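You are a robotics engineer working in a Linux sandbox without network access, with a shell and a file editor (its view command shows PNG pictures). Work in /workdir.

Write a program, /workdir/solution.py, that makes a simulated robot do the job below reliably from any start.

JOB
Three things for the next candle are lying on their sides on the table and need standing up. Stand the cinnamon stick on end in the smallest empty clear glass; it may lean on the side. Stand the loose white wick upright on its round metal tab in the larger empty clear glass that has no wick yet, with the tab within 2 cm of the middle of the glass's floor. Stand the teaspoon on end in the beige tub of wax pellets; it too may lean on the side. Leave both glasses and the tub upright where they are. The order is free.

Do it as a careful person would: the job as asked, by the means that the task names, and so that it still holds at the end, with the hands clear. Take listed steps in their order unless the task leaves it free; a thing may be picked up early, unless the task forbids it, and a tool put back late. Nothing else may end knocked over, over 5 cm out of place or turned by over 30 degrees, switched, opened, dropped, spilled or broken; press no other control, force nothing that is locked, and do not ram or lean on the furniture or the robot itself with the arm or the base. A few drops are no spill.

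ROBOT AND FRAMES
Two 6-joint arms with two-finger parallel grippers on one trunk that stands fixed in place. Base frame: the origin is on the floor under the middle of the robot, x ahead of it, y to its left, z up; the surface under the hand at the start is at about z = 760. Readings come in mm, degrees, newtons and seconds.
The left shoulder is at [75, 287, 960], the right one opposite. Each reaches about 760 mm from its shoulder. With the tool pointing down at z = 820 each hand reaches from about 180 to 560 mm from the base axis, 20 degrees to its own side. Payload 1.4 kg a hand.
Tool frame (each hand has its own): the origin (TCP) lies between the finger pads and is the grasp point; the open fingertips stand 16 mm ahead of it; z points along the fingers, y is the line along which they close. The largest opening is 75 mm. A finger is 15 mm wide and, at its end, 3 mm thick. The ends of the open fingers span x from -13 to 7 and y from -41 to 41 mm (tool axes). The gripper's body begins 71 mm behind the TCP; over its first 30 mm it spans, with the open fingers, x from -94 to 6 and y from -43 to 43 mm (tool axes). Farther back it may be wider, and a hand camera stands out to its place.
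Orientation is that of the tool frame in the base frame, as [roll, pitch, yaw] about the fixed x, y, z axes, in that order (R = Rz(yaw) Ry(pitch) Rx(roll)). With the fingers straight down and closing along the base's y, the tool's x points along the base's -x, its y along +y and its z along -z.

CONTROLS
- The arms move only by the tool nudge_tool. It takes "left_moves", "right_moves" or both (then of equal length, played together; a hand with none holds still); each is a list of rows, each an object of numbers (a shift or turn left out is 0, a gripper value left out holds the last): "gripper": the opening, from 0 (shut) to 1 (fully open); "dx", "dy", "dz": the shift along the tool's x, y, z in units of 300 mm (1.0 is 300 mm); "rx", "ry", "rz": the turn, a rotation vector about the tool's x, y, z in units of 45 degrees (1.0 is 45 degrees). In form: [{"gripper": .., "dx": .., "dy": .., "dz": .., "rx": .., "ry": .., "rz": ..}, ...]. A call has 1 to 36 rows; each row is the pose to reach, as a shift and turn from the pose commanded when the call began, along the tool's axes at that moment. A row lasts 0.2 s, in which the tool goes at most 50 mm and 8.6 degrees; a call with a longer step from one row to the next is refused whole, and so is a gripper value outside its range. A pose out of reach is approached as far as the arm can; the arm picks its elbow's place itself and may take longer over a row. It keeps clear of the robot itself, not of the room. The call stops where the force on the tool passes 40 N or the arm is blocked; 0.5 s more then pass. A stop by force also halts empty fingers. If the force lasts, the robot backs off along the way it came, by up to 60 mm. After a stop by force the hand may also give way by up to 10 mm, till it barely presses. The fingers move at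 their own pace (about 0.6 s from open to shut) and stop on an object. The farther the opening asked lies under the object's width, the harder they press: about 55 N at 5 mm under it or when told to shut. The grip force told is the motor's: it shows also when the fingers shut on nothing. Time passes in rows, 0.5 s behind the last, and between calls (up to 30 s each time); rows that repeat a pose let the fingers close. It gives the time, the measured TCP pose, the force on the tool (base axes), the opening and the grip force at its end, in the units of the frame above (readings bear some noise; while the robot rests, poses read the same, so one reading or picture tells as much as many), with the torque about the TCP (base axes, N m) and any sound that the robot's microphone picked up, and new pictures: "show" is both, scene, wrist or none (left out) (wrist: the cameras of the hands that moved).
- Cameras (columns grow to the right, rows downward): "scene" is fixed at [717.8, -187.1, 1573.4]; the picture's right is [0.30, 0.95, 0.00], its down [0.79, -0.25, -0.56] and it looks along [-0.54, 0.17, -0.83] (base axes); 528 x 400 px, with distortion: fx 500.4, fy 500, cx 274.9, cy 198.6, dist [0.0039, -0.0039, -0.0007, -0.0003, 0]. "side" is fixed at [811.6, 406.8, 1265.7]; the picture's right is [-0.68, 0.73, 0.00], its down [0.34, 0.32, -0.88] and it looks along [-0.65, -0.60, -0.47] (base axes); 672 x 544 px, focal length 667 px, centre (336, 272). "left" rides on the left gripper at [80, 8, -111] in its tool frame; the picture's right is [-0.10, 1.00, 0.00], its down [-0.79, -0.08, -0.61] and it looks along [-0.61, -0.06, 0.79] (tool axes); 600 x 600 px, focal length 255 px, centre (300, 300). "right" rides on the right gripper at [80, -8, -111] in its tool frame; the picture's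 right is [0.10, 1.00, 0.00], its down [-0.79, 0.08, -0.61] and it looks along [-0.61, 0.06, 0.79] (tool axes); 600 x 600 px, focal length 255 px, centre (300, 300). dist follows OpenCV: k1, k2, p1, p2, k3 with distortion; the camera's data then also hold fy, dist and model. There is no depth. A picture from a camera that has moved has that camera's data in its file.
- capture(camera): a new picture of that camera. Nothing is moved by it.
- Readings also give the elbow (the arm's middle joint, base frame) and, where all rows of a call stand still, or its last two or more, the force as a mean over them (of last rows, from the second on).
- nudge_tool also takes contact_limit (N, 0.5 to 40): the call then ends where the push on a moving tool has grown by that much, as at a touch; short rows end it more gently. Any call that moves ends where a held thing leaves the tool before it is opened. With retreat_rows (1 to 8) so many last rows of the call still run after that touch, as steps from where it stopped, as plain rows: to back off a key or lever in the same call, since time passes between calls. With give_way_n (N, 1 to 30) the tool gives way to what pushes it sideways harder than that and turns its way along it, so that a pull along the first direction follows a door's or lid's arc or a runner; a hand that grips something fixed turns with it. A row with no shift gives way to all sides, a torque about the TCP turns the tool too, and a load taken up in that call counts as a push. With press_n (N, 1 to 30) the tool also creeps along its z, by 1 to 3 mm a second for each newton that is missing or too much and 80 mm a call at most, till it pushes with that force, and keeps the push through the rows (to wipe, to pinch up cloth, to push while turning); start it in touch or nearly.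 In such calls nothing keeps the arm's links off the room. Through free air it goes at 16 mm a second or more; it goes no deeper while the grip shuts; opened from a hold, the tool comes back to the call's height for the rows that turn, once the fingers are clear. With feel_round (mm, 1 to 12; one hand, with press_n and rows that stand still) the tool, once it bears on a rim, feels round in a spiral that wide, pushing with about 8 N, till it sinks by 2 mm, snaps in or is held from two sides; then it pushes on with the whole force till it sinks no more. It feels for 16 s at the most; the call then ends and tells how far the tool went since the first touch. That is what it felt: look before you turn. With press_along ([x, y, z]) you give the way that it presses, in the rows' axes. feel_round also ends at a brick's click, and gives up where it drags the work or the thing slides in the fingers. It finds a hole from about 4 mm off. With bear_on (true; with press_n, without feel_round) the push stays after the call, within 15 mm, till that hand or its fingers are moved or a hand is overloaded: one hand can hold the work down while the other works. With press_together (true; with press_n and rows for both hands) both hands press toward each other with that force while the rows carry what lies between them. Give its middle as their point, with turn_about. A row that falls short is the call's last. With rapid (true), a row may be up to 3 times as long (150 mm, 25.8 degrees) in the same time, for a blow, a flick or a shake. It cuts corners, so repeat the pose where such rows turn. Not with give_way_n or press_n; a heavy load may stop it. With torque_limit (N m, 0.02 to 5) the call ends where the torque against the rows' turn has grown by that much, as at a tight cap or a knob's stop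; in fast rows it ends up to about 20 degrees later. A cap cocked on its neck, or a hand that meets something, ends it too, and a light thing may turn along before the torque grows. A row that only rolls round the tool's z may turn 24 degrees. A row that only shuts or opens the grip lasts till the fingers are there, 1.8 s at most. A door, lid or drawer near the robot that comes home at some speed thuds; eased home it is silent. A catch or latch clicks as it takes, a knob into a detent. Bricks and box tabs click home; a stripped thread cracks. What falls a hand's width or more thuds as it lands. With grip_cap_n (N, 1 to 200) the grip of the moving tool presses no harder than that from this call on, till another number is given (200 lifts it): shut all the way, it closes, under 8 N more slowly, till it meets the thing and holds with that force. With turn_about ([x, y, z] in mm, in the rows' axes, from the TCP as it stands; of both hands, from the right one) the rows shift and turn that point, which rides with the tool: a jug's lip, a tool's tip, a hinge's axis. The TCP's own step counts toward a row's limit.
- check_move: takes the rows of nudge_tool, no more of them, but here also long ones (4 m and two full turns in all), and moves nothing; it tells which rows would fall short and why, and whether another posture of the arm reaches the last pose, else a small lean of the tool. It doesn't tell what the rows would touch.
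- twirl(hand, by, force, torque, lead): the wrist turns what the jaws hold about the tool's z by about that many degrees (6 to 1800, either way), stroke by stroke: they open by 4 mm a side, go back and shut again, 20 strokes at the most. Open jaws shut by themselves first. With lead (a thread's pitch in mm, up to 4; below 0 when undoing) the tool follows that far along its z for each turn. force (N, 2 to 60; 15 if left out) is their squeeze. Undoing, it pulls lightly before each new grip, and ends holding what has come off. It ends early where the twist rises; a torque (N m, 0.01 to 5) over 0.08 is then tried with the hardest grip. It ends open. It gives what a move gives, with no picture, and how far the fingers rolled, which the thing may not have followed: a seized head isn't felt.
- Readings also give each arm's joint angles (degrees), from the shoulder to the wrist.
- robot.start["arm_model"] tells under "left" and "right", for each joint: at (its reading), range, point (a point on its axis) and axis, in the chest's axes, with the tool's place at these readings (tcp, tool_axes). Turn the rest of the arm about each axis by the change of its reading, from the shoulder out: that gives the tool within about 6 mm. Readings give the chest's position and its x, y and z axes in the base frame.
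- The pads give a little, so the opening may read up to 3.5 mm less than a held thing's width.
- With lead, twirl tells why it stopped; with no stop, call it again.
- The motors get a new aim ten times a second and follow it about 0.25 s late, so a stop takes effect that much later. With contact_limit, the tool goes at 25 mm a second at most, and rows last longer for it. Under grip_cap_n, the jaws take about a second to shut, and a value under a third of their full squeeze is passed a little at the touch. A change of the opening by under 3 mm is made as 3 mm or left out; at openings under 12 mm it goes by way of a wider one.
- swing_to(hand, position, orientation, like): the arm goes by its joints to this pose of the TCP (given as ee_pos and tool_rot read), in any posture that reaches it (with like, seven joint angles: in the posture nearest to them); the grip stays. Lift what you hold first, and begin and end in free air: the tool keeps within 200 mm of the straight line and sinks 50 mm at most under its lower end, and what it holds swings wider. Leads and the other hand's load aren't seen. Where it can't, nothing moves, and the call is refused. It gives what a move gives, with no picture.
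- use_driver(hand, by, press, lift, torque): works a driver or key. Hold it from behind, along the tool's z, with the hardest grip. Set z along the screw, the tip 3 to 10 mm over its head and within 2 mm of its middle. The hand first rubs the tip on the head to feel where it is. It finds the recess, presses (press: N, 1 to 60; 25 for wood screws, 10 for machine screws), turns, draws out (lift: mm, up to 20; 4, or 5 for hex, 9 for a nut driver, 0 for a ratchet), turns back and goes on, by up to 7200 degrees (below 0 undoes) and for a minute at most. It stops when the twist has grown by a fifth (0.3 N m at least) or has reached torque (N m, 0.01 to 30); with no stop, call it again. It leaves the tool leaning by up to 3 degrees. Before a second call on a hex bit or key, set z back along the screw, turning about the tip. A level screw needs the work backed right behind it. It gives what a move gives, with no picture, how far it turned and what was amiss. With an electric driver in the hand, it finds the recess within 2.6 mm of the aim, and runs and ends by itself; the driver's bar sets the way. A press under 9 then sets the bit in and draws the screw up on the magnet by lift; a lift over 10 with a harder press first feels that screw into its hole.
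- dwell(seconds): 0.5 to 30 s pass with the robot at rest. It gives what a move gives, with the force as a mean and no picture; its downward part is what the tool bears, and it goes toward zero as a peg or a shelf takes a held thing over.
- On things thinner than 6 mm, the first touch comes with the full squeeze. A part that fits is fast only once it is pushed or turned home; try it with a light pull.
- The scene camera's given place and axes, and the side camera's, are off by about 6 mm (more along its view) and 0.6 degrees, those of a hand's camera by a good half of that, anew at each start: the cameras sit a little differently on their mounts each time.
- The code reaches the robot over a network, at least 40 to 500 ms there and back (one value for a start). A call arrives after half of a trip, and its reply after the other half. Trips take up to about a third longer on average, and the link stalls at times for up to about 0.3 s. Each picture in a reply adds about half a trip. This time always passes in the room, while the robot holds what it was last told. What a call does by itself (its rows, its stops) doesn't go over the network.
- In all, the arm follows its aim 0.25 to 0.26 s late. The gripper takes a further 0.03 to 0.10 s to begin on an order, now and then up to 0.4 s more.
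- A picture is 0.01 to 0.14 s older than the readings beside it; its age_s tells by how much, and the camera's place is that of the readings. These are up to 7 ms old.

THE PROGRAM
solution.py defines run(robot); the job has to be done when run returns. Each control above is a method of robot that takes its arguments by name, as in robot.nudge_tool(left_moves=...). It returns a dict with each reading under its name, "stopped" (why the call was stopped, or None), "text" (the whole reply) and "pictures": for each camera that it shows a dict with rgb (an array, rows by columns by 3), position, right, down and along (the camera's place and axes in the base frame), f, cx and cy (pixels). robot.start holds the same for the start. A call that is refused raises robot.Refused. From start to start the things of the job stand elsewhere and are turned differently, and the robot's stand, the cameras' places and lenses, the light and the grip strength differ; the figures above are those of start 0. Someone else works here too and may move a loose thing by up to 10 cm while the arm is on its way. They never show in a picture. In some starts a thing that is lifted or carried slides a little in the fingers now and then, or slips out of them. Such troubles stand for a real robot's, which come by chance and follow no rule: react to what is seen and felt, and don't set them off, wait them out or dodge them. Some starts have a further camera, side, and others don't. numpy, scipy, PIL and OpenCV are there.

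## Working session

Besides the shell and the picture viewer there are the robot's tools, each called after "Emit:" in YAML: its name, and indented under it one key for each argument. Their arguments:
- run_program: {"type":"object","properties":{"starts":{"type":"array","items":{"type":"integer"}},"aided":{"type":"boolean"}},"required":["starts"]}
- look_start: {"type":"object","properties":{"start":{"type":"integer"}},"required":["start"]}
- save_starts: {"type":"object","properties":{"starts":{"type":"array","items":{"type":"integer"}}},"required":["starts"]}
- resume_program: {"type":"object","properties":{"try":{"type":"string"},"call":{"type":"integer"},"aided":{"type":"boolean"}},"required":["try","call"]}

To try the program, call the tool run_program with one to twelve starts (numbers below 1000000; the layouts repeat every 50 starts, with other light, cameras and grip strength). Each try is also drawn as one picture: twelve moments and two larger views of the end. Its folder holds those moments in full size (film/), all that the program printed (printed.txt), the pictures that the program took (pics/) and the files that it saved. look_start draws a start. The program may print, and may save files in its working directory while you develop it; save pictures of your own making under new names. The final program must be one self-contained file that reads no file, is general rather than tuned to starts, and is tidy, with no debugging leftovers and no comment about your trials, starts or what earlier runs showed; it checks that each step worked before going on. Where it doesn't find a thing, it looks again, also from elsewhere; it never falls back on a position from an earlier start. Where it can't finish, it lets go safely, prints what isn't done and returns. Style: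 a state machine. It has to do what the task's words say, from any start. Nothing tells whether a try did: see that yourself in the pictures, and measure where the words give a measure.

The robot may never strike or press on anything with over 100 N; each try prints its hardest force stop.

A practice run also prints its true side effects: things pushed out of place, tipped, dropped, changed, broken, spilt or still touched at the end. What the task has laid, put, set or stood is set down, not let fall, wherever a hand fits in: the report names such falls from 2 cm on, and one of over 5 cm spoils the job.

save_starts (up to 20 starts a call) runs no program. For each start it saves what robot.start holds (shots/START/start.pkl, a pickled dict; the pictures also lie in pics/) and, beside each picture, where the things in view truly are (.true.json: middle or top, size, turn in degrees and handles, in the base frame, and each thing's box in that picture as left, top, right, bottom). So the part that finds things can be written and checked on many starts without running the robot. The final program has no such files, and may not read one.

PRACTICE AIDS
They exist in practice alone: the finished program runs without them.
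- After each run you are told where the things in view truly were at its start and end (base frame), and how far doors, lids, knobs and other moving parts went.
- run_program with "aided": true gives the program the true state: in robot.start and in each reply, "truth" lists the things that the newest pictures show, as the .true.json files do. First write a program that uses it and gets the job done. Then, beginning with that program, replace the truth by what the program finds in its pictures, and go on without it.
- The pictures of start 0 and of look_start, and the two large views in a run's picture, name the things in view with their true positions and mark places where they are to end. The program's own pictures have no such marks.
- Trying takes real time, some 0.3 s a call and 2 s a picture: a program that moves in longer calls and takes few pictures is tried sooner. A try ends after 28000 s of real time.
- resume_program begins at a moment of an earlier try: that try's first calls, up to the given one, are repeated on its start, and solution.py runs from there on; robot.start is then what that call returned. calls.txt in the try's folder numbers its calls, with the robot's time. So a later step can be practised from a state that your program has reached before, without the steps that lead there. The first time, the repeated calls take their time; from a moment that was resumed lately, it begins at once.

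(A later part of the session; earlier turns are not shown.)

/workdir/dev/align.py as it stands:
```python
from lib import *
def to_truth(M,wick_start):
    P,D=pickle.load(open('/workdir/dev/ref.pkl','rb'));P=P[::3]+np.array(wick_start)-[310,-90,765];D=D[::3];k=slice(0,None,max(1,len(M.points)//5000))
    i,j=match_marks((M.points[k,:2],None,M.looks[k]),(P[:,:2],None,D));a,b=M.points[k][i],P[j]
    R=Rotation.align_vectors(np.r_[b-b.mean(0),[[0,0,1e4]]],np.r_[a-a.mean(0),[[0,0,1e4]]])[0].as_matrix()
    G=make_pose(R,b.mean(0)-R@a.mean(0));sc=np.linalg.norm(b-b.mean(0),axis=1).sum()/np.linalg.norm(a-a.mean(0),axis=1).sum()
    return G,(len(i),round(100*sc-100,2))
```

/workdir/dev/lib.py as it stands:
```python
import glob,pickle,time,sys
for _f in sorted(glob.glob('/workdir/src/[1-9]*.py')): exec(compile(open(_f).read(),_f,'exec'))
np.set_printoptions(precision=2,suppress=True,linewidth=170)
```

Emit:
run_program:
  starts: [23,28,31,32,34,35,36,37,38,39,40,41]
  aided: true

```text
start 23: the program ran to its end; ended at 661 s after 324 calls; force stops 0; side effects: none; picture: runs/013_start23/film.png
truly, at the start (base frame, mm): cinnamon stick middle [312.0, 4.0, 765.0], turned -70.0 degrees; votive glass top [572.0, -47.0, 767.0], turned 79.0 degrees; tabbed wick middle [360.0, -40.0, 765.0], turned -90.0 degrees; middle of the spare jar's floor top [464.0, -259.0, 767.0], turned -65.0 degrees; teaspoon middle [288.0, 287.0, 767.0], turned 50.0 degrees; wax pellet tub middle [480.0, 160.0, 804.0], turned -90.0 degrees; rosewood chopstick middle [602.0, 166.0, 843.0], turned 78.0 degrees; spare jar middle [464.0, -259.0, 801.0], turned -65.0 degrees; rose petal middle [529.0, 254.0, 763.0], turned 8.0 degrees; amber candle jar middle [609.0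, 143.0, 817.0], turned -90.0 degrees; rose petal middle [587.0, 248.0, 763.0], turned -57.0 degrees; votive glass middle [572.0, -47.0, 791.0], turned 79.0 degrees; rose bud middle [651.0, 225.0, 765.0], turned -79.0 degrees; rose bud middle [660.0, 212.0, 765.0], turned -78.0 degrees; rose bud middle [656.0, 236.0, 766.0], turned 105.0 degrees; rose bud middle [676.0, 215.0, 767.0], turned -115.0 degrees
truly, at the end (base frame, mm): cinnamon stick middle [583.0, -43.0, 809.0], turned 39.0 degrees; votive glass top [572.0, -47.0, 767.0], turned 79.0 degrees; tabbed wick middle [463.0, -261.0, 827.0], turned -56.0 degrees; middle of the spare jar's floor top [464.0, -259.0, 767.0], turned -65.0 degrees; teaspoon middle [486.0, 159.0, 837.0], turned 96.0 degrees; wax tub top [480.0, 160.0, 764.0], turned -90.0 degrees; spare jar middle [464.0, -259.0, 801.0], turned -65.0 degrees; wax pellet tub middle [480.0, 160.0, 804.0], turned -90.0 degrees; rose petal middle [529.0, 254.0, 763.0], turned 8.0 degrees; rosewood chopstick middle [602.0, 166.0, 843.0], turned 78.0 degrees; rose petal middle [587.0, 248.0, 763.0], turned -57.0 degrees; rose petal middle [624.0, 341.0, 763.0], turned -102.0 degrees; amber candle jar middle [609.0, 143.0, 817.0], turned -90.0 degrees; star anise middle [644.0, 360.0, 765.0], turned -102.0 degrees; star anise middle [654.0, 343.0, 768.0], turned -59.0 degrees; rose bud middle [651.0, 225.0, 765.0], turned -79.0 degrees
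Trouble: the left arm stopped in row 6 (left hand): the held thing left the tool; the commanded pose is now the measured one
Done: standing the cinnamon stick in the small glass.
Done: standing the wick in the larger glass.
Done: standing the teaspoon in the tub.

start 28: the program ran to its end; ended at 932 s after 490 calls; force stops 0; side effects: none; picture: runs/013_start28/film.png
truly, at the start (base frame, mm): cinnamon stick middle [280.0, -10.0, 765.0], turned -90.0 degrees; votive glass top [434.0, -99.0, 767.0], turned -110.0 degrees; tabbed wick middle [310.0, -90.0, 765.0], turned -90.0 degrees; middle of the spare jar's floor top [517.0, -196.0, 767.0], turned -74.0 degrees; teaspoon middle [251.0, 90.0, 767.0], turned 176.0 degrees; wax pellet tub middle [423.0, 97.0, 804.0], turned 1.0 degrees; votive glass middle [434.0, -99.0, 791.0], turned -110.0 degrees; rosewood chopstick middle [552.0, 116.0, 843.0], turned 77.0 degrees; rose petal middle [479.0, 204.0, 763.0], turned 8.0 degrees; amber candle jar middle [559.0, 93.0, 817.0], turned -90.0 degrees; spare jar middle [517.0, -196.0, 801.0], turned -74.0 degrees; rose petal middle [537.0, 198.0, 763.0], turned -57.0 degrees; rose bud middle [601.0, 175.0, 765.0], turned -79.0 degrees; rose bud middle [610.0, 162.0, 765.0], turned -78.0 degrees; rose bud middle [606.0, 185.0, 766.0], turned 105.0 degrees; rose bud middle [626.0, 165.0, 767.0], turned -115.0 degrees
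truly, at the end (base frame, mm): cinnamon stick middle [435.0, -94.0, 809.0], turned 40.0 degrees; votive glass top [434.0, -99.0, 767.0], turned -109.0 degrees; tabbed wick middle [520.0, -197.0, 827.0], turned 35.0 degrees; middle of the spare jar's floor top [517.0, -196.0, 767.0], turned -74.0 degrees; teaspoon middle [290.0, -55.0, 767.0], turned 112.0 degrees; wax tub top [423.0, 97.0, 764.0], turned 1.0 degrees; spare jar middle [517.0, -196.0, 801.0], turned -74.0 degrees; rose petal middle [479.0, 204.0, 763.0], turned 8.0 degrees; rose petal middle [494.0, 218.0, 763.0], turned 6.0 degrees; wax pellet tub middle [423.0, 97.0, 804.0], turned 1.0 degrees; rose petal middle [512.0, 199.0, 763.0], turned 11.0 degrees; rose petal middle [521.0, 205.0, 763.0], turned -80.0 degrees; votive glass middle [434.0, -99.0, 791.0], turned -109.0 degrees; rose petal middle [515.0, 191.0, 763.0], turned -119.0 degrees; rosewood chopstick middle [552.0, 116.0, 843.0], turned 77.0 degrees; rose petal middle [537.0, 198.0, 763.0], turned -57.0 degrees
Trouble: the left arm stopped in row 7 (left hand): the held thing left the tool; the commanded pose is now the measured one
Trouble: the left arm stopped in row 14 (left hand): the held thing left the tool; the commanded pose is now the measured one
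Trouble: the right arm stopped in row 7 (right hand): the held thing left the tool; the commanded pose is now the measured one
Trouble: the teaspoon did not come along
Done: standing the cinnamon stick in the small glass.
Done: standing the wick in the larger glass.
NOT DONE: standing the teaspoon in the tub.

start 31: the program ran to its end; ended at 693 s after 361 calls; force stops 0; side effects: none; picture: runs/013_start31/film.png
truly, at the start (base frame, mm): cinnamon stick middle [384.0, 128.0, 765.0], turned -51.0 degrees; votive glass top [522.0, 32.0, 767.0], turned -54.0 degrees; tabbed wick middle [410.0, 10.0, 765.0], turned -90.0 degrees; middle of the spare jar's floor top [498.0, -145.0, 767.0], turned -64.0 degrees; teaspoon middle [386.0, 296.0, 767.0], turned 155.0 degrees; wax pellet tub middle [530.0, 210.0, 804.0], turned -90.0 degrees; spare jar middle [498.0, -145.0, 801.0], turned -64.0 degrees; votive glass middle [522.0, 32.0, 791.0], turned -54.0 degrees; rosewood chopstick middle [652.0, 216.0, 843.0], turned 77.0 degrees; rose petal middle [612.0, 299.0, 763.0], turned 11.0 degrees; rose petal middle [621.0, 304.0, 763.0], turned -80.0 degrees; rose petal middle [637.0, 298.0, 763.0], turned -57.0 degrees; amber candle jar middle [659.0, 193.0, 817.0], turned -90.0 degrees
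truly, at the end (base frame, mm): cinnamon stick middle [522.0, 34.0, 809.0], turned -130.0 degrees; votive glass top [522.0, 32.0, 767.0], turned -54.0 degrees; tabbed wick middle [502.0, -147.0, 827.0], turned -57.0 degrees; middle of the spare jar's floor top [498.0, -145.0, 767.0], turned -64.0 degrees; teaspoon middle [532.0, 205.0, 839.0], turned 95.0 degrees; wax tub top [530.0, 210.0, 764.0], turned -90.0 degrees; wax pellet tub middle [530.0, 210.0, 804.0], turned -90.0 degrees; spare jar middle [498.0, -145.0, 801.0], turned -64.0 degrees; rosewood chopstick middle [652.0, 216.0, 843.0], turned 77.0 degrees; rose petal middle [612.0, 299.0, 763.0], turned 11.0 degrees; rose petal middle [621.0, 304.0, 763.0], turned -80.0 degrees; rose petal middle [637.0, 298.0, 763.0], turned -57.0 degrees; amber candle jar middle [659.0, 193.0, 817.0], turned -90.0 degrees; votive glass middle [522.0, 32.0, 791.0], turned -54.0 degrees; rose petal middle [674.0, 391.0, 763.0], turned -102.0 degrees; star anise middle [694.0, 409.0, 765.0], turned -102.0 degrees
Trouble: the teaspoon did not come along
Done: standing the cinnamon stick in the small glass.
Done: standing the wick in the larger glass.
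Done: standing the teaspoon in the tub.

start 32: the program ran to its end; ended at 701 s after 371 calls; force stops 0; side effects: none; picture: runs/013_start32/film.png
truly, at the start (base frame, mm): cinnamon stick middle [448.0, -128.0, 765.0], turned -33.0 degrees; votive glass top [639.0, -72.0, 767.0], turned -132.0 degrees; tabbed wick middle [510.0, -90.0, 765.0], turned -90.0 degrees; middle of the spare jar's floor top [524.0, -243.0, 767.0], turned -54.0 degrees; teaspoon middle [502.0, 208.0, 767.0], turned 91.0 degrees; wax tub top [630.0, 110.0, 764.0], turned -90.0 degrees; wax pellet tub middle [630.0, 110.0, 804.0], turned -90.0 degrees; spare jar middle [524.0, -243.0, 801.0], turned -54.0 degrees; votive glass middle [639.0, -72.0, 791.0], turned -132.0 degrees; rose petal middle [679.0, 204.0, 763.0], turned 8.0 degrees
truly, at the end (base frame, mm): cinnamon stick middle [643.0, -69.0, 809.0], turned 20.0 degrees; votive glass top [639.0, -72.0, 767.0], turned -132.0 degrees; tabbed wick middle [530.0, -241.0, 827.0], turned -120.0 degrees; middle of the spare jar's floor top [524.0, -243.0, 767.0], turned -54.0 degrees; teaspoon middle [631.0, 110.0, 844.0], turned 160.0 degrees; wax tub top [624.0, 111.0, 764.0], turned -91.0 degrees; spare jar middle [524.0, -243.0, 801.0], turned -54.0 degrees; wax pellet tub middle [624.0, 111.0, 804.0], turned -91.0 degrees; rose petal middle [679.0, 204.0, 763.0], turned 8.0 degrees; votive glass middle [639.0, -72.0, 791.0], turned -132.0 degrees; rose petal middle [694.0, 217.0, 763.0], turned 6.0 degrees
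truly, parts that move: right table drawer slides from 0 (shut) to 320 (open) mm: 0 at the start, 0 to 0 on the way, 0 at the end
Trouble: the right arm stopped in row 5 (right hand): the held thing left the tool; the commanded pose is now the measured one
Trouble: the right arm stopped in row 2 (right hand): the held thing left the tool; the commanded pose is now the measured one
Done: standing the cinnamon stick in the small glass.
Done: standing the wick in the larger glass.
Done: standing the teaspoon in the tub.

start 34: the program ran to its end; ended at 697 s after 331 calls; force stops 0; side effects: none; picture: runs/013_start34/film.png
truly, at the start (base frame, mm): cinnamon stick middle [323.0, -13.0, 765.0], turned -93.0 degrees; votive glass top [570.0, -38.0, 767.0], turned -93.0 degrees; tabbed wick middle [360.0, -40.0, 765.0], turned -90.0 degrees; middle of the spare jar's floor top [507.0, -221.0, 767.0], turned -162.0 degrees; teaspoon middle [302.0, 162.0, 767.0], turned -42.0 degrees; wax pellet tub middle [480.0, 160.0, 804.0], turned -90.0 degrees; spare jar middle [507.0, -221.0, 801.0], turned -162.0 degrees; rosewood chopstick middle [602.0, 166.0, 843.0], turned 77.0 degrees; rose petal middle [529.0, 254.0, 763.0], turned 8.0 degrees; votive glass middle [570.0, -38.0, 791.0], turned -93.0 degrees; rose petal middle [544.0, 268.0, 763.0], turned 6.0 degrees; amber candle jar middle [609.0, 143.0, 817.0], turned -90.0 degrees; rose petal middle [571.0, 255.0, 763.0], turned -80.0 degrees; rose petal middle [587.0, 248.0, 763.0], turned -57.0 degrees; rose bud middle [651.0, 224.0, 765.0], turned -79.0 degrees; rose bud middle [660.0, 212.0, 765.0], turned -78.0 degrees
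truly, at the end (base frame, mm): cinnamon stick middle [573.0, -40.0, 809.0], turned -140.0 degrees; votive glass top [570.0, -38.0, 767.0], turned -92.0 degrees; tabbed wick middle [512.0, -224.0, 827.0], turned 5.0 degrees; middle of the spare jar's floor top [507.0, -221.0, 767.0], turned -162.0 degrees; teaspoon middle [483.0, 160.0, 841.0], turned 148.0 degrees; wax tub top [480.0, 160.0, 764.0], turned -90.0 degrees; spare jar middle [507.0, -221.0, 801.0], turned -162.0 degrees; wax pellet tub middle [480.0, 160.0, 804.0], turned -90.0 degrees; rose petal middle [529.0, 254.0, 763.0], turned 8.0 degrees; rose petal middle [544.0, 268.0, 763.0], turned 6.0 degrees; rosewood chopstick middle [602.0, 166.0, 843.0], turned 77.0 degrees; rose petal middle [571.0, 255.0, 763.0], turned -80.0 degrees; rose petal middle [587.0, 248.0, 763.0], turned -57.0 degrees; amber candle jar middle [609.0, 143.0, 817.0], turned -90.0 degrees; rose bud middle [651.0, 224.0, 765.0], turned -79.0 degrees; rose bud middle [656.0, 235.0, 766.0], turned 105.0 degrees
Done: standing the cinnamon stick in the small glass.
Done: standing the wick in the larger glass.
Done: standing the teaspoon in the tub.

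start 35: the program did not end by itself; ended at 86 s after 38 calls; force stops 0; side effects: none; picture: runs/013_start35/film.png
truly, at the start (base frame, mm): cinnamon stick middle [379.0, 76.0, 765.0], turned 35.0 degrees; votive glass top [521.0, 39.0, 767.0], turned 63.0 degrees; tabbed wick middle [410.0, -40.0, 765.0], turned -90.0 degrees; middle of the spare jar's floor top [493.0, -216.0, 767.0], turned -66.0 degrees; teaspoon middle [389.0, 272.0, 767.0], turned 29.0 degrees; wax pellet tub middle [530.0, 160.0, 804.0], turned -90.0 degrees; spare jar middle [493.0, -216.0, 801.0], turned -66.0 degrees; votive glass middle [521.0, 39.0, 791.0], turned 63.0 degrees; rose petal middle [579.0, 254.0, 763.0], turned 8.0 degrees; rosewood chopstick middle [652.0, 166.0, 843.0], turned 77.0 degrees; rose petal middle [612.0, 249.0, 763.0], turned 11.0 degrees; rose petal middle [621.0, 254.0, 763.0], turned -80.0 degrees; rose petal middle [637.0, 248.0, 763.0], turned -57.0 degrees; amber candle jar middle [659.0, 143.0, 817.0], turned -90.0 degrees
truly, at the end (base frame, mm): cinnamon stick middle [379.0, 76.0, 765.0], turned 35.0 degrees; votive glass top [521.0, 39.0, 767.0], turned 63.0 degrees; tabbed wick middle [410.0, -40.0, 765.0], turned -90.0 degrees; middle of the spare jar's floor top [493.0, -216.0, 767.0], turned -66.0 degrees; teaspoon middle [389.0, 272.0, 767.0], turned 29.0 degrees; wax tub top [530.0, 160.0, 764.0], turned -90.0 degrees; spare jar middle [493.0, -216.0, 801.0], turned -66.0 degrees; wax pellet tub middle [530.0, 160.0, 804.0], turned -90.0 degrees; rose petal middle [579.0, 254.0, 763.0], turned 8.0 degrees; rose petal middle [594.0, 267.0, 763.0], turned 6.0 degrees; rose petal middle [612.0, 249.0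, 763.0], turned 11.0 degrees; rosewood chopstick middle [652.0, 166.0, 843.0], turned 77.0 degrees; rose petal middle [621.0, 254.0, 763.0], turned -80.0 degrees; rose petal middle [637.0, 248.0, 763.0], turned -57.0 degrees; votive glass middle [521.0, 39.0, 791.0], turned 63.0 degrees; amber candle jar middle [659.0, 143.0, 817.0], turned -90.0 degrees

start 36: the program ran to its end; ended at 900 s after 466 calls; force stops 0; side effects: none; picture: runs/013_start36/film.png
truly, at the start (base frame, mm): cinnamon stick middle [283.0, 56.0, 765.0], turned 171.0 degrees; tabbed wick middle [310.0, -40.0, 765.0], turned -90.0 degrees; middle of the spare jar's floor top [422.0, -200.0, 767.0], turned 28.0 degrees; teaspoon middle [272.0, 234.0, 767.0], turned 158.0 degrees; spare jar middle [422.0, -200.0, 801.0], turned 28.0 degrees; wax pellet tub middle [430.0, 160.0, 804.0], turned -90.0 degrees; votive glass middle [454.0, 13.0, 791.0], turned -158.0 degrees; rosewood chopstick middle [552.0, 166.0, 843.0], turned 77.0 degrees; rose petal middle [479.0, 254.0, 763.0], turned 8.0 degrees; rose petal middle [494.0, 268.0, 763.0], turned 6.0 degrees; rose petal middle [515.0, 241.0, 763.0], turned -119.0 degrees; rose petal middle [512.0, 249.0, 763.0], turned 11.0 degrees; rose petal middle [507.0, 264.0, 762.0], turned -170.0 degrees; rose petal middle [521.0, 255.0, 763.0], turned -80.0 degrees; amber candle jar middle [559.0, 143.0, 817.0], turned -90.0 degrees; rose petal middle [537.0, 248.0, 763.0], turned -57.0 degrees
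truly, at the end (base frame, mm): cinnamon stick middle [457.0, 17.0, 809.0], turned -130.0 degrees; votive glass top [454.0, 13.0, 767.0], turned -158.0 degrees; tabbed wick middle [424.0, -202.0, 827.0], turned -75.0 degrees; middle of the spare jar's floor top [422.0, -200.0, 767.0], turned 28.0 degrees; teaspoon middle [221.0, 181.0, 768.0], turned 107.0 degrees; spare jar middle [422.0, -200.0, 801.0], turned 28.0 degrees; wax pellet tub middle [430.0, 160.0, 804.0], turned -90.0 degrees; rose petal middle [479.0, 254.0, 763.0], turned 8.0 degrees; rosewood chopstick middle [552.0, 166.0, 843.0], turned 77.0 degrees; rose petal middle [494.0, 268.0, 763.0], turned 6.0 degrees; rose petal middle [507.0, 264.0, 762.0], turned -170.0 degrees; rose petal middle [512.0, 249.0, 763.0], turned 11.0 degrees; rose petal middle [515.0, 241.0, 763.0], turned -119.0 degrees; rose petal middle [521.0, 255.0, 763.0], turned -80.0 degrees; rose petal middle [537.0, 248.0, 763.0], turned -57.0 degrees; amber candle jar middle [559.0, 143.0, 817.0], turned -90.0 degrees
Trouble: the left arm stopped in row 2 (left hand): the held thing left the tool; the commanded pose is now the measured one
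Trouble: the left arm stopped in row 12 (left hand): the held thing left the tool; the commanded pose is now the measured one
Trouble: the left arm stopped in row 7 (left hand): the held thing left the tool; the commanded pose is now the measured one
Trouble: the left arm stopped in row 9 (left hand): the held thing left the tool; the commanded pose is now the measured one
Done: standing the cinnamon stick in the small glass.
Done: standing the wick in the larger glass.
NOT DONE: standing the teaspoon in the tub.

start 37: the program ran to its end; ended at 499 s after 252 calls; force stops 0; side effects: none; picture: runs/013_start37/film.png
truly, at the start (base frame, mm): cinnamon stick middle [338.0, 124.0, 765.0], turned 29.0 degrees; votive glass top [477.0, 83.0, 767.0], turned -156.0 degrees; tabbed wick middle [360.0, 10.0, 765.0], turned -90.0 degrees; middle of the spare jar's floor top [496.0, -136.0, 767.0], turned 179.0 degrees; teaspoon middle [257.0, 247.0, 767.0], turned -91.0 degrees; wax pellet tub middle [480.0, 210.0, 804.0], turned -90.0 degrees; votive glass middle [477.0, 83.0, 791.0], turned -156.0 degrees; spare jar middle [496.0, -136.0, 801.0], turned 179.0 degrees; rosewood chopstick middle [602.0, 216.0, 843.0], turned 77.0 degrees; rose petal middle [529.0, 304.0, 763.0], turned 8.0 degrees; rose petal middle [544.0, 318.0, 763.0], turned 6.0 degrees; rose petal middle [562.0, 299.0, 763.0], turned 11.0 degrees; amber candle jar middle [609.0, 193.0, 817.0], turned -90.0 degrees; rose petal middle [587.0, 298.0, 763.0], turned -57.0 degrees; rose bud middle [651.0, 274.0, 765.0], turned -79.0 degrees; rose bud middle [656.0, 285.0, 766.0], turned 105.0 degrees
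truly, at the end (base frame, mm): cinnamon stick middle [481.0, 78.0, 809.0], turned -21.0 degrees; votive glass top [477.0, 83.0, 767.0], turned -156.0 degrees; tabbed wick middle [496.0, -136.0, 827.0], turned 16.0 degrees; middle of the spare jar's floor top [496.0, -136.0, 767.0], turned 179.0 degrees; teaspoon middle [485.0, 208.0, 841.0], turned 165.0 degrees; wax tub top [480.0, 210.0, 764.0], turned -90.0 degrees; wax pellet tub middle [480.0, 210.0, 804.0], turned -90.0 degrees; spare jar middle [496.0, -136.0, 801.0], turned 179.0 degrees; rosewood chopstick middle [602.0, 216.0, 843.0], turned 77.0 degrees; rose petal middle [529.0, 304.0, 763.0], turned 8.0 degrees; rose petal middle [544.0, 318.0, 763.0], turned 6.0 degrees; rose petal middle [562.0, 299.0, 763.0], turned 11.0 degrees; votive glass middle [477.0, 83.0, 791.0], turned -156.0 degrees; rose petal middle [587.0, 298.0, 763.0], turned -57.0 degrees; amber candle jar middle [609.0, 193.0, 817.0], turned -90.0 degrees; rose petal middle [624.0, 391.0, 763.0], turned -102.0 degrees
Done: standing the cinnamon stick in the small glass.
Done: standing the wick in the larger glass.
Done: standing the teaspoon in the tub.

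start 38: the program ran to its end; ended at 700 s after 362 calls; force stops 0; side effects: none; picture: runs/013_start38/film.png
truly, at the start (base frame, mm): cinnamon stick middle [310.0, 48.0, 765.0], turned -62.0 degrees; votive glass top [528.0, -35.0, 767.0], turned -103.0 degrees; tabbed wick middle [360.0, -40.0, 765.0], turned -90.0 degrees; middle of the spare jar's floor top [601.0, -153.0, 767.0], turned 55.0 degrees; teaspoon middle [263.0, 244.0, 767.0], turned 85.0 degrees; wax pellet tub middle [475.0, 182.0, 804.0], turned 90.0 degrees; rosewood chopstick middle [602.0, 166.0, 843.0], turned 77.0 degrees; votive glass middle [528.0, -35.0, 791.0], turned -103.0 degrees; rose petal middle [529.0, 254.0, 763.0], turned 8.0 degrees; rose petal middle [544.0, 268.0, 763.0], turned 6.0 degrees; rose petal middle [562.0, 249.0, 763.0], turned 11.0 degrees; rose petal middle [571.0, 255.0, 763.0], turned -80.0 degrees; amber candle jar middle [609.0, 143.0, 817.0], turned -90.0 degrees; right table drawer middle [442.0, 100.0, 648.0], slid to 0.0 (shut 0.0, open 320.0); rose petal middle [587.0, 248.0, 763.0], turned -57.0 degrees; spare jar middle [601.0, -153.0, 801.0], turned 55.0 degrees
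truly, at the end (base frame, mm): cinnamon stick middle [533.0, -35.0, 809.0], turned -131.0 degrees; votive glass top [528.0, -35.0, 767.0], turned -103.0 degrees; tabbed wick middle [605.0, -154.0, 827.0], turned -128.0 degrees; middle of the spare jar's floor top [601.0, -153.0, 767.0], turned 55.0 degrees; teaspoon middle [481.0, 184.0, 837.0], turned 111.0 degrees; wax pellet tub middle [475.0, 182.0, 804.0], turned 90.0 degrees; rose petal middle [529.0, 254.0, 763.0], turned 8.0 degrees; rose petal middle [544.0, 268.0, 763.0], turned 6.0 degrees; rosewood chopstick middle [602.0, 166.0, 843.0], turned 77.0 degrees; rose petal middle [562.0, 249.0, 763.0], turned 11.0 degrees; rose petal middle [571.0, 255.0, 763.0], turned -80.0 degrees; rose petal middle [587.0, 248.0, 763.0], turned -57.0 degrees; spare jar middle [601.0, -153.0, 801.0], turned 55.0 degrees; rose petal middle [624.0, 341.0, 763.0], turned -102.0 degrees; amber candle jar middle [609.0, 143.0, 817.0], turned -90.0 degrees; star anise middle [644.0, 359.0, 765.0], turned -102.0 degrees
truly, parts that move: right table drawer slides from 0 (shut) to 320 (open) mm: 0 at the start, 0 to 0 on the way, 0 at the end
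Trouble: injected
Done: standing the cinnamon stick in the small glass.
Done: standing the wick in the larger glass.
Done: standing the teaspoon in the tub.

start 39: the program ran to its end; ended at 691 s after 370 calls; force stops 0; side effects: wick was dropped, not set down; picture: runs/013_start39/film.png
truly, at the start (base frame, mm): cinnamon stick middle [294.0, 0.0, 765.0], turned 83.0 degrees; votive glass top [505.0, 28.0, 767.0], turned 118.0 degrees; tabbed wick middle [360.0, 10.0, 765.0], turned -90.0 degrees; middle of the spare jar's floor top [518.0, -136.0, 767.0], turned 146.0 degrees; teaspoon middle [322.0, 243.0, 767.0], turned -73.0 degrees; wax pellet tub middle [480.0, 210.0, 804.0], turned -90.0 degrees; rosewood chopstick middle [602.0, 216.0, 843.0], turned 77.0 degrees; rose petal middle [529.0, 304.0, 763.0], turned 8.0 degrees; rose petal middle [544.0, 318.0, 763.0], turned 6.0 degrees; votive glass middle [505.0, 28.0, 791.0], turned 118.0 degrees; rose petal middle [562.0, 299.0, 763.0], turned 11.0 degrees; rose petal middle [565.0, 291.0, 763.0], turned -119.0 degrees; spare jar middle [518.0, -136.0, 801.0], turned 146.0 degrees; rose petal middle [571.0, 305.0, 763.0], turned -80.0 degrees; amber candle jar middle [609.0, 193.0, 817.0], turned -90.0 degrees; rose petal middle [587.0, 298.0, 763.0], turned -57.0 degrees
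truly, at the end (base frame, mm): cinnamon stick middle [498.0, 34.0, 807.0], turned 135.0 degrees; votive glass top [506.0, 28.0, 767.0], turned 118.0 degrees; tabbed wick middle [518.0, -135.0, 827.0], turned -61.0 degrees; middle of the spare jar's floor top [518.0, -136.0, 767.0], turned 145.0 degrees; teaspoon middle [484.0, 212.0, 839.0], turned 115.0 degrees; wax tub top [480.0, 210.0, 764.0], turned -90.0 degrees; wax pellet tub middle [480.0, 210.0, 804.0], turned -90.0 degrees; rosewood chopstick middle [602.0, 216.0, 843.0], turned 77.0 degrees; rose petal middle [529.0, 304.0, 763.0], turned 8.0 degrees; rose petal middle [544.0, 318.0, 763.0], turned 6.0 degrees; spare jar middle [518.0, -136.0, 801.0], turned 145.0 degrees; rose petal middle [562.0, 299.0, 763.0], turned 11.0 degrees; rose petal middle [565.0, 291.0, 763.0], turned -119.0 degrees; rose petal middle [571.0, 305.0, 763.0], turned -80.0 degrees; rose petal middle [587.0, 298.0, 763.0], turned -57.0 degrees; amber candle jar middle [609.0, 193.0, 817.0], turned -90.0 degrees
truly, parts that move: right table drawer slides from 0 (shut) to 320 (open) mm: 0 at the start, 0 to 0 on the way, 0 at the end
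Trouble: injected
Trouble: the left arm stopped in row 7 (left hand): the held thing left the tool; the commanded pose is now the measured one
Done: standing the cinnamon stick in the small glass.
Done: standing the wick in the larger glass.
Done: standing the teaspoon in the tub.

start 40: the program ran to its end; ended at 775 s after 369 calls; force stops 0; side effects: none; picture: runs/013_start40/film.png
truly, at the start (base frame, mm): cinnamon stick middle [295.0, -61.0, 765.0], turned 75.0 degrees; votive glass top [487.0, -25.0, 767.0], turned 12.0 degrees; tabbed wick middle [360.0, -40.0, 765.0], turned -90.0 degrees; middle of the spare jar's floor top [528.0, -181.0, 767.0], turned 95.0 degrees; teaspoon middle [315.0, 279.0, 767.0], turned -58.0 degrees; votive glass middle [487.0, -25.0, 791.0], turned 12.0 degrees; wax pellet tub middle [480.0, 160.0, 804.0], turned -90.0 degrees; spare jar middle [528.0, -181.0, 801.0], turned 95.0 degrees; rosewood chopstick middle [602.0, 166.0, 843.0], turned 78.0 degrees; rose petal middle [529.0, 254.0, 763.0], turned 8.0 degrees; rose petal middle [544.0, 268.0, 763.0], turned 6.0 degrees; rose petal middle [562.0, 249.0, 763.0], turned 11.0 degrees; amber candle jar middle [609.0, 143.0, 817.0], turned -90.0 degrees; rose petal middle [571.0, 255.0, 763.0], turned -80.0 degrees
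truly, at the end (base frame, mm): cinnamon stick middle [493.0, -30.0, 805.0], turned -29.0 degrees; votive glass top [487.0, -27.0, 767.0], turned 10.0 degrees; tabbed wick middle [532.0, -182.0, 827.0], turned 36.0 degrees; middle of the spare jar's floor top [528.0, -181.0, 767.0], turned 95.0 degrees; teaspoon middle [508.0, 130.0, 842.0], turned 134.0 degrees; wax tub top [480.0, 160.0, 764.0], turned -90.0 degrees; wax pellet tub middle [480.0, 160.0, 804.0], turned -90.0 degrees; spare jar middle [528.0, -181.0, 801.0], turned 95.0 degrees; rose petal middle [529.0, 254.0, 763.0], turned 8.0 degrees; rose petal middle [544.0, 268.0, 763.0], turned 6.0 degrees; rosewood chopstick middle [602.0, 166.0, 843.0], turned 78.0 degrees; rose petal middle [557.0, 264.0, 762.0], turned -170.0 degrees; rose petal middle [562.0, 249.0, 763.0], turned 11.0 degrees; rose petal middle [565.0, 264.0, 762.0], turned -54.0 degrees; rose petal middle [564.0, 241.0, 763.0], turned -119.0 degrees; rose petal middle [571.0, 255.0, 763.0], turned -80.0 degrees
Trouble: injected
Done: standing the cinnamon stick in the small glass.
Done: standing the wick in the larger glass.
NOT DONE: standing the teaspoon in the tub.

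start 41: the program ran to its end; ended at 597 s after 262 calls; force stops 0; side effects: wick was dropped, not set down; picture: runs/013_start41/film.png
truly, at the start (base frame, mm): cinnamon stick middle [380.0, 90.0, 765.0], turned -90.0 degrees; tabbed wick middle [410.0, 10.0, 765.0], turned -90.0 degrees; middle of the spare jar's floor top [667.0, -57.0, 767.0], turned 5.0 degrees; teaspoon middle [420.0, 278.0, 767.0], turned -67.0 degrees; wax pellet tub middle [530.0, 210.0, 804.0], turned -90.0 degrees; rose petal middle [579.0, 304.0, 763.0], turned 8.0 degrees; rosewood chopstick middle [652.0, 216.0, 843.0], turned 77.0 degrees; rose petal middle [594.0, 317.0, 763.0], turned 6.0 degrees; rose petal middle [612.0, 299.0, 763.0], turned 11.0 degrees; votive glass middle [587.0, 43.0, 791.0], turned 20.0 degrees; rose petal middle [621.0, 304.0, 763.0], turned -80.0 degrees; amber candle jar middle [659.0, 193.0, 817.0], turned -90.0 degrees; right table drawer middle [492.0, 150.0, 648.0], slid to 0.0 (shut 0.0, open 320.0); rose petal middle [637.0, 298.0, 763.0], turned -57.0 degrees; rose petal middle [671.0, 257.0, 762.0], turned 7.0 degrees; rose bud middle [701.0, 274.0, 765.0], turned -79.0 degrees
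truly, at the end (base frame, mm): cinnamon stick middle [585.0, 45.0, 809.0], turned -30.0 degrees; votive glass top [587.0, 43.0, 767.0], turned 20.0 degrees; tabbed wick middle [665.0, -60.0, 827.0], turned -19.0 degrees; middle of the spare jar's floor top [667.0, -57.0, 767.0], turned 5.0 degrees; teaspoon middle [536.0, 210.0, 842.0], turned 115.0 degrees; wax tub top [530.0, 210.0, 764.0], turned -90.0 degrees; wax pellet tub middle [530.0, 210.0, 804.0], turned -90.0 degrees; rose petal middle [579.0, 304.0, 763.0], turned 8.0 degrees; rose petal middle [594.0, 317.0, 763.0], turned 6.0 degrees; rosewood chopstick middle [652.0, 216.0, 843.0], turned 77.0 degrees; rose petal middle [607.0, 314.0, 762.0], turned -170.0 degrees; rose petal middle [612.0, 299.0, 763.0], turned 11.0 degrees; rose petal middle [615.0, 291.0, 763.0], turned -119.0 degrees; rose petal middle [615.0, 313.0, 762.0], turned -54.0 degrees; rose petal middle [621.0, 304.0, 763.0], turned -80.0 degrees; rose petal middle [637.0, 298.0, 763.0], turned -57.0 degrees
truly, parts that move: right table drawer slides from 0 (shut) to 320 (open) mm: 0 at the start, 0 to 0 on the way, 0 at the end
Trouble: injected
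Trouble: injected
Done: standing the cinnamon stick in the small glass.
Done: standing the wick in the larger glass.
Done: standing the teaspoon in the tub.
```

```bash
cd /workdir; ls; wc -l src/*.py; cat dev/h.py; cat dev/inject.txt; cat dev/lg.sh
```

```text
data
dev
mont.py
pics
runs
shots
solution.py
src
start0
summ.py
   96 src/10_geometry.py
  103 src/20_arm.py
  143 src/30_view.py
  113 src/40_calib.py
  296 src/45_things.py
   81 src/50_motion.py
   61 src/55_clutter.py
   75 src/60_room.py
  189 src/70_plan.py
  304 src/80_job.py
 1461 total
"""logging harness around the real Job"""
import sys;sys.path.insert(0,'/workdir/dev')
import lib
from lib import *
from align import to_truth
import traceback
NAMES={'wick':'tabbed wick','cinnamon stick':'cinnamon stick','teaspoon':'teaspoon','tub':'wax pellet tub','small glass':'votive glass','larger glass':'spare jar'}
LOG=open('log.txt','w');S=dict(GI=np.eye(4),truth={},state='',clock=0,views=[],npic=0,job=None,lastsurvey=None)
def log(*a): print(*a,file=LOG,flush=True)
def f(v): return '['+' '.join(f'{x:.1f}' for x in np.ravel(v))+']'
class Spy:
    def __init__(s,r): s.r=r;s.start=r.start;s.Refused=r.Refused;s.note(r.start);s.n=0
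    def note(s,rep):
        S['clock']=rep.get('clock',S['clock']);t=rep.get('truth')
        if t:
            for x in (t['things'] if isinstance(t,dict) else t):
                if 'centre' in x and x['name'] in NAMES.values():
                    old=S['truth'].get(x['name']);x['t']=S['clock'];S['truth'][x['name']]=x
                    held=S['job'] and S['job'].plan and NAMES[S['job'].plan.rod.name]==x['name'] and (S['job'].plan.hold is not None or S['state'] in('release','inspect'))
                    if old and not held and np.linalg.norm(np.subtract(old['centre'],x['centre']))>3: log('   !!MOVED',x['name'],old['centre'],'->',x['centre'],old['yaw'],x['yaw'],'between',old['t'],x['t'])
        for l in rep.get('text','').split('\n'):
            if 'sound' in l or 'heard' in l or 'short' in l: log('   text:',l[:160])
        return rep
    def nudge_tool(s,**k): s.n+=1;return s.note(s.r.nudge_tool(**k))
    def capture(s,**k): s.n+=1;S['npic']+=1;return s.note(s.r.capture(**k))
def cmp(thing,pose):
    t=S['truth'].get(NAMES[thing.name])
    if not t or t['t']<S['clock']-25: return ''
    c=transform(S['GI'],t['centre']);e=pose[:3,3]-c
    if isinstance(thing,Vessel): return 'err'+f(e[:2])
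    yaw=np.degrees(np.arctan2(pose[1,0],pose[0,0]));tilt=angle_between(pose[:3,0],-UP)
    return f"err{f(e)} tilt {tilt:.1f} yaw {yaw:.0f} | true {t['tilt']} {t['yaw']} {t['foot_top_z']}"
_acc=Thing.accept
def accept(self,l,pose):
    ok=_acc(self,l,pose);log(f"   {self.name[:8]} {l:.2f}{'' if ok else ' REJ'} {f(pose[:3,3])}",cmp(self,pose));return ok
Thing.accept=accept
_look=Rig.look
def look(self,arm):
    v=_look(self,arm);p=S['job'].plan
    S['views'].append(dict(k=S['npic'],arm=arm.name,joints=v.joints,width=v.width,view=v if self.map is None else None,pose=v.pose,focal=v.focal,middle=v.middle,state=S['state'],rod=p and p.rod.name,hold=p and p.hold,carrier=p and p.arm.name,tool=p and p.arm.true_pose(),truth={n:dict(t) for n,t in S['truth'].items() if t['t']==S['clock']},known={t.name:t.pose for t in S['job'].room.things}))
    if S['state']!='survey': log(f"   pic{S['npic']} {arm.name} n={getattr(v,'agreeing',0)} corr{f(arm.correction)} w={arm.width}")
    return v
Rig.look=look
_tm=TableMap.__init__
def tm(self,views,arms):
    _tm(self,views,arms)
    if S.get('wick0'): G,q=to_truth(self,S['wick0']);S['GI']=np.linalg.inv(G)
TableMap.__init__=tm
_td=Rig.touch_down
def td(self,arm,pose,overshoot,early=4.0):
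    S['zs']=[arm.true_pose()[2,3]];h=_td(self,arm,pose,overshoot,early);log(f'   touch {h:.1f}',f(np.array(S['zs'])-pose[2,3]),'miss',f(step_between(pose,arm.true_pose())[:2]));return h
Rig.touch_down=td
_send=Rig.send
def send(self,arm,rows,**k):
    try: _send(self,arm,rows,**k)
    finally:
        p=S['job'].plan;S.setdefault('zs',[]).append(arm.true_pose()[2,3])
        if p and p.hold is not None:
            t=S['truth'].get(NAMES[p.rod.name])
            if t and t['t']==S['clock']:
                c=transform(np.linalg.inv(p.arm.true_pose()),transform(S['GI'],t['centre']))
                if S.get('inhand') is None or np.linalg.norm(c-S['inhand'])>6 and np.linalg.norm(S['inhand'])<80:
                    log('   in hand' if S.get('inhand') is None else '   !!SLID',f(c),'hold',f(p.hold[:3,3]),'w',p.arm.width,'t',S['clock'],'z',t['centre'][2],'tilt',t['tilt']);S['inhand']=c
        else: S['inhand']=None
Rig.send=send
_fh=Rod.find_in_hand
def fh(self,views,tool,hold):
    l,pose=_fh(self,views,tool,hold);log(f"   hand {l:.2f} step",f(step_between(hold,np.linalg.inv(tool)@pose)[[0,2,4]]),cmp(self,pose));return l,pose
Rod.find_in_hand=fh
_fi=Rod.find_in
def fi(self,vessel,views):
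    l,pose=_fi(self,vessel,views);log(f"   inside {l:.2f} n{len(views)}",cmp(self,pose));return l,pose
Rod.find_in=fi
import os
START=int(os.getcwd().split('start')[-1]) if 'start' in os.getcwd() else -1
INJECT=list(eval(open('/workdir/dev/inject.txt').read()).get(START,[]))
def wrap(name):
    g=getattr(Job,name)
    def w(self):
        S['state']=name;p=self.plan
        log(f"{S['clock']:.0f}s c{self.rig.robot.n} r{(time.time()-T0)/60:.0f}m {name}",(f"{p.rod.name} {p.arm.name} lean {np.degrees(np.arcsin(p.grip[0,2])):.0f} bearing {p.bearing}"+(' lay '+f(p.lay_at[:2,3]) if p.lay_at is not None else '') if name=='approach' else ''))
        if self.rig.robot.n>MOST_CALLS: raise RuntimeError('watchdog')
        try:
            if INJECT and p and INJECT[0][:2]==(p.rod.name,name) and p.hold is not None:
                tilt=INJECT.pop(0)[2];log('   INJECTED DROP',tilt);T=p.arm.true_pose()
                if tilt: self.rig.line(p.arm,shifted(T@make_pose(turn(1,tilt[0]),[0,0,0]),np.array(tilt[1:])))
                self.rig.grip(p.arm,p.opening(),rows=5);raise Slip('injected')
            return g(self)
        except Mishap as e: log('   MISHAP',e);raise
    setattr(Job,name,w)
for n in 'survey choose approach grasp lay carry align lower release inspect put_back let_go recover finish'.split(): wrap(n)
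def run(robot):
    spy=Spy(robot);w=S['truth'].get('tabbed wick');S['wick0']=w and w['centre'];S['job']=job=Job(spy)
    try: job.run()
    except Exception: log(traceback.format_exc());print(traceback.format_exc()[-600:])
    for r in S['views']:
        v=r.pop('view')
        if v: r['pose']=v.pose
    pickle.dump(dict(views=S['views'],GI=S['GI'],arms=job.rig.arms,start=robot.start),open('dev.pkl','wb'))
    import resource;log('cpu',round(time.process_time()),'MB',resource.getrusage(0).ru_maxrss//1024)
lib.MOST_MISHAPS=4;lib.MOST_SURVEYS=5;MOST_CALLS=620;T0=time.time()
{38:[('wick','lower',(12,0,0,-50))],39:[('wick','lower',(-12,0,0,-50))],40:[('teaspoon','lower',None)],41:[('cinnamon stick','lower',None),('wick','lower',None)]}
#!/bin/bash
# short log of runs
for d in /workdir/runs/$1; do echo "== $d"; grep -v "pic[0-9]" $d/log.txt | cut -c1-${2:-130}; done
```

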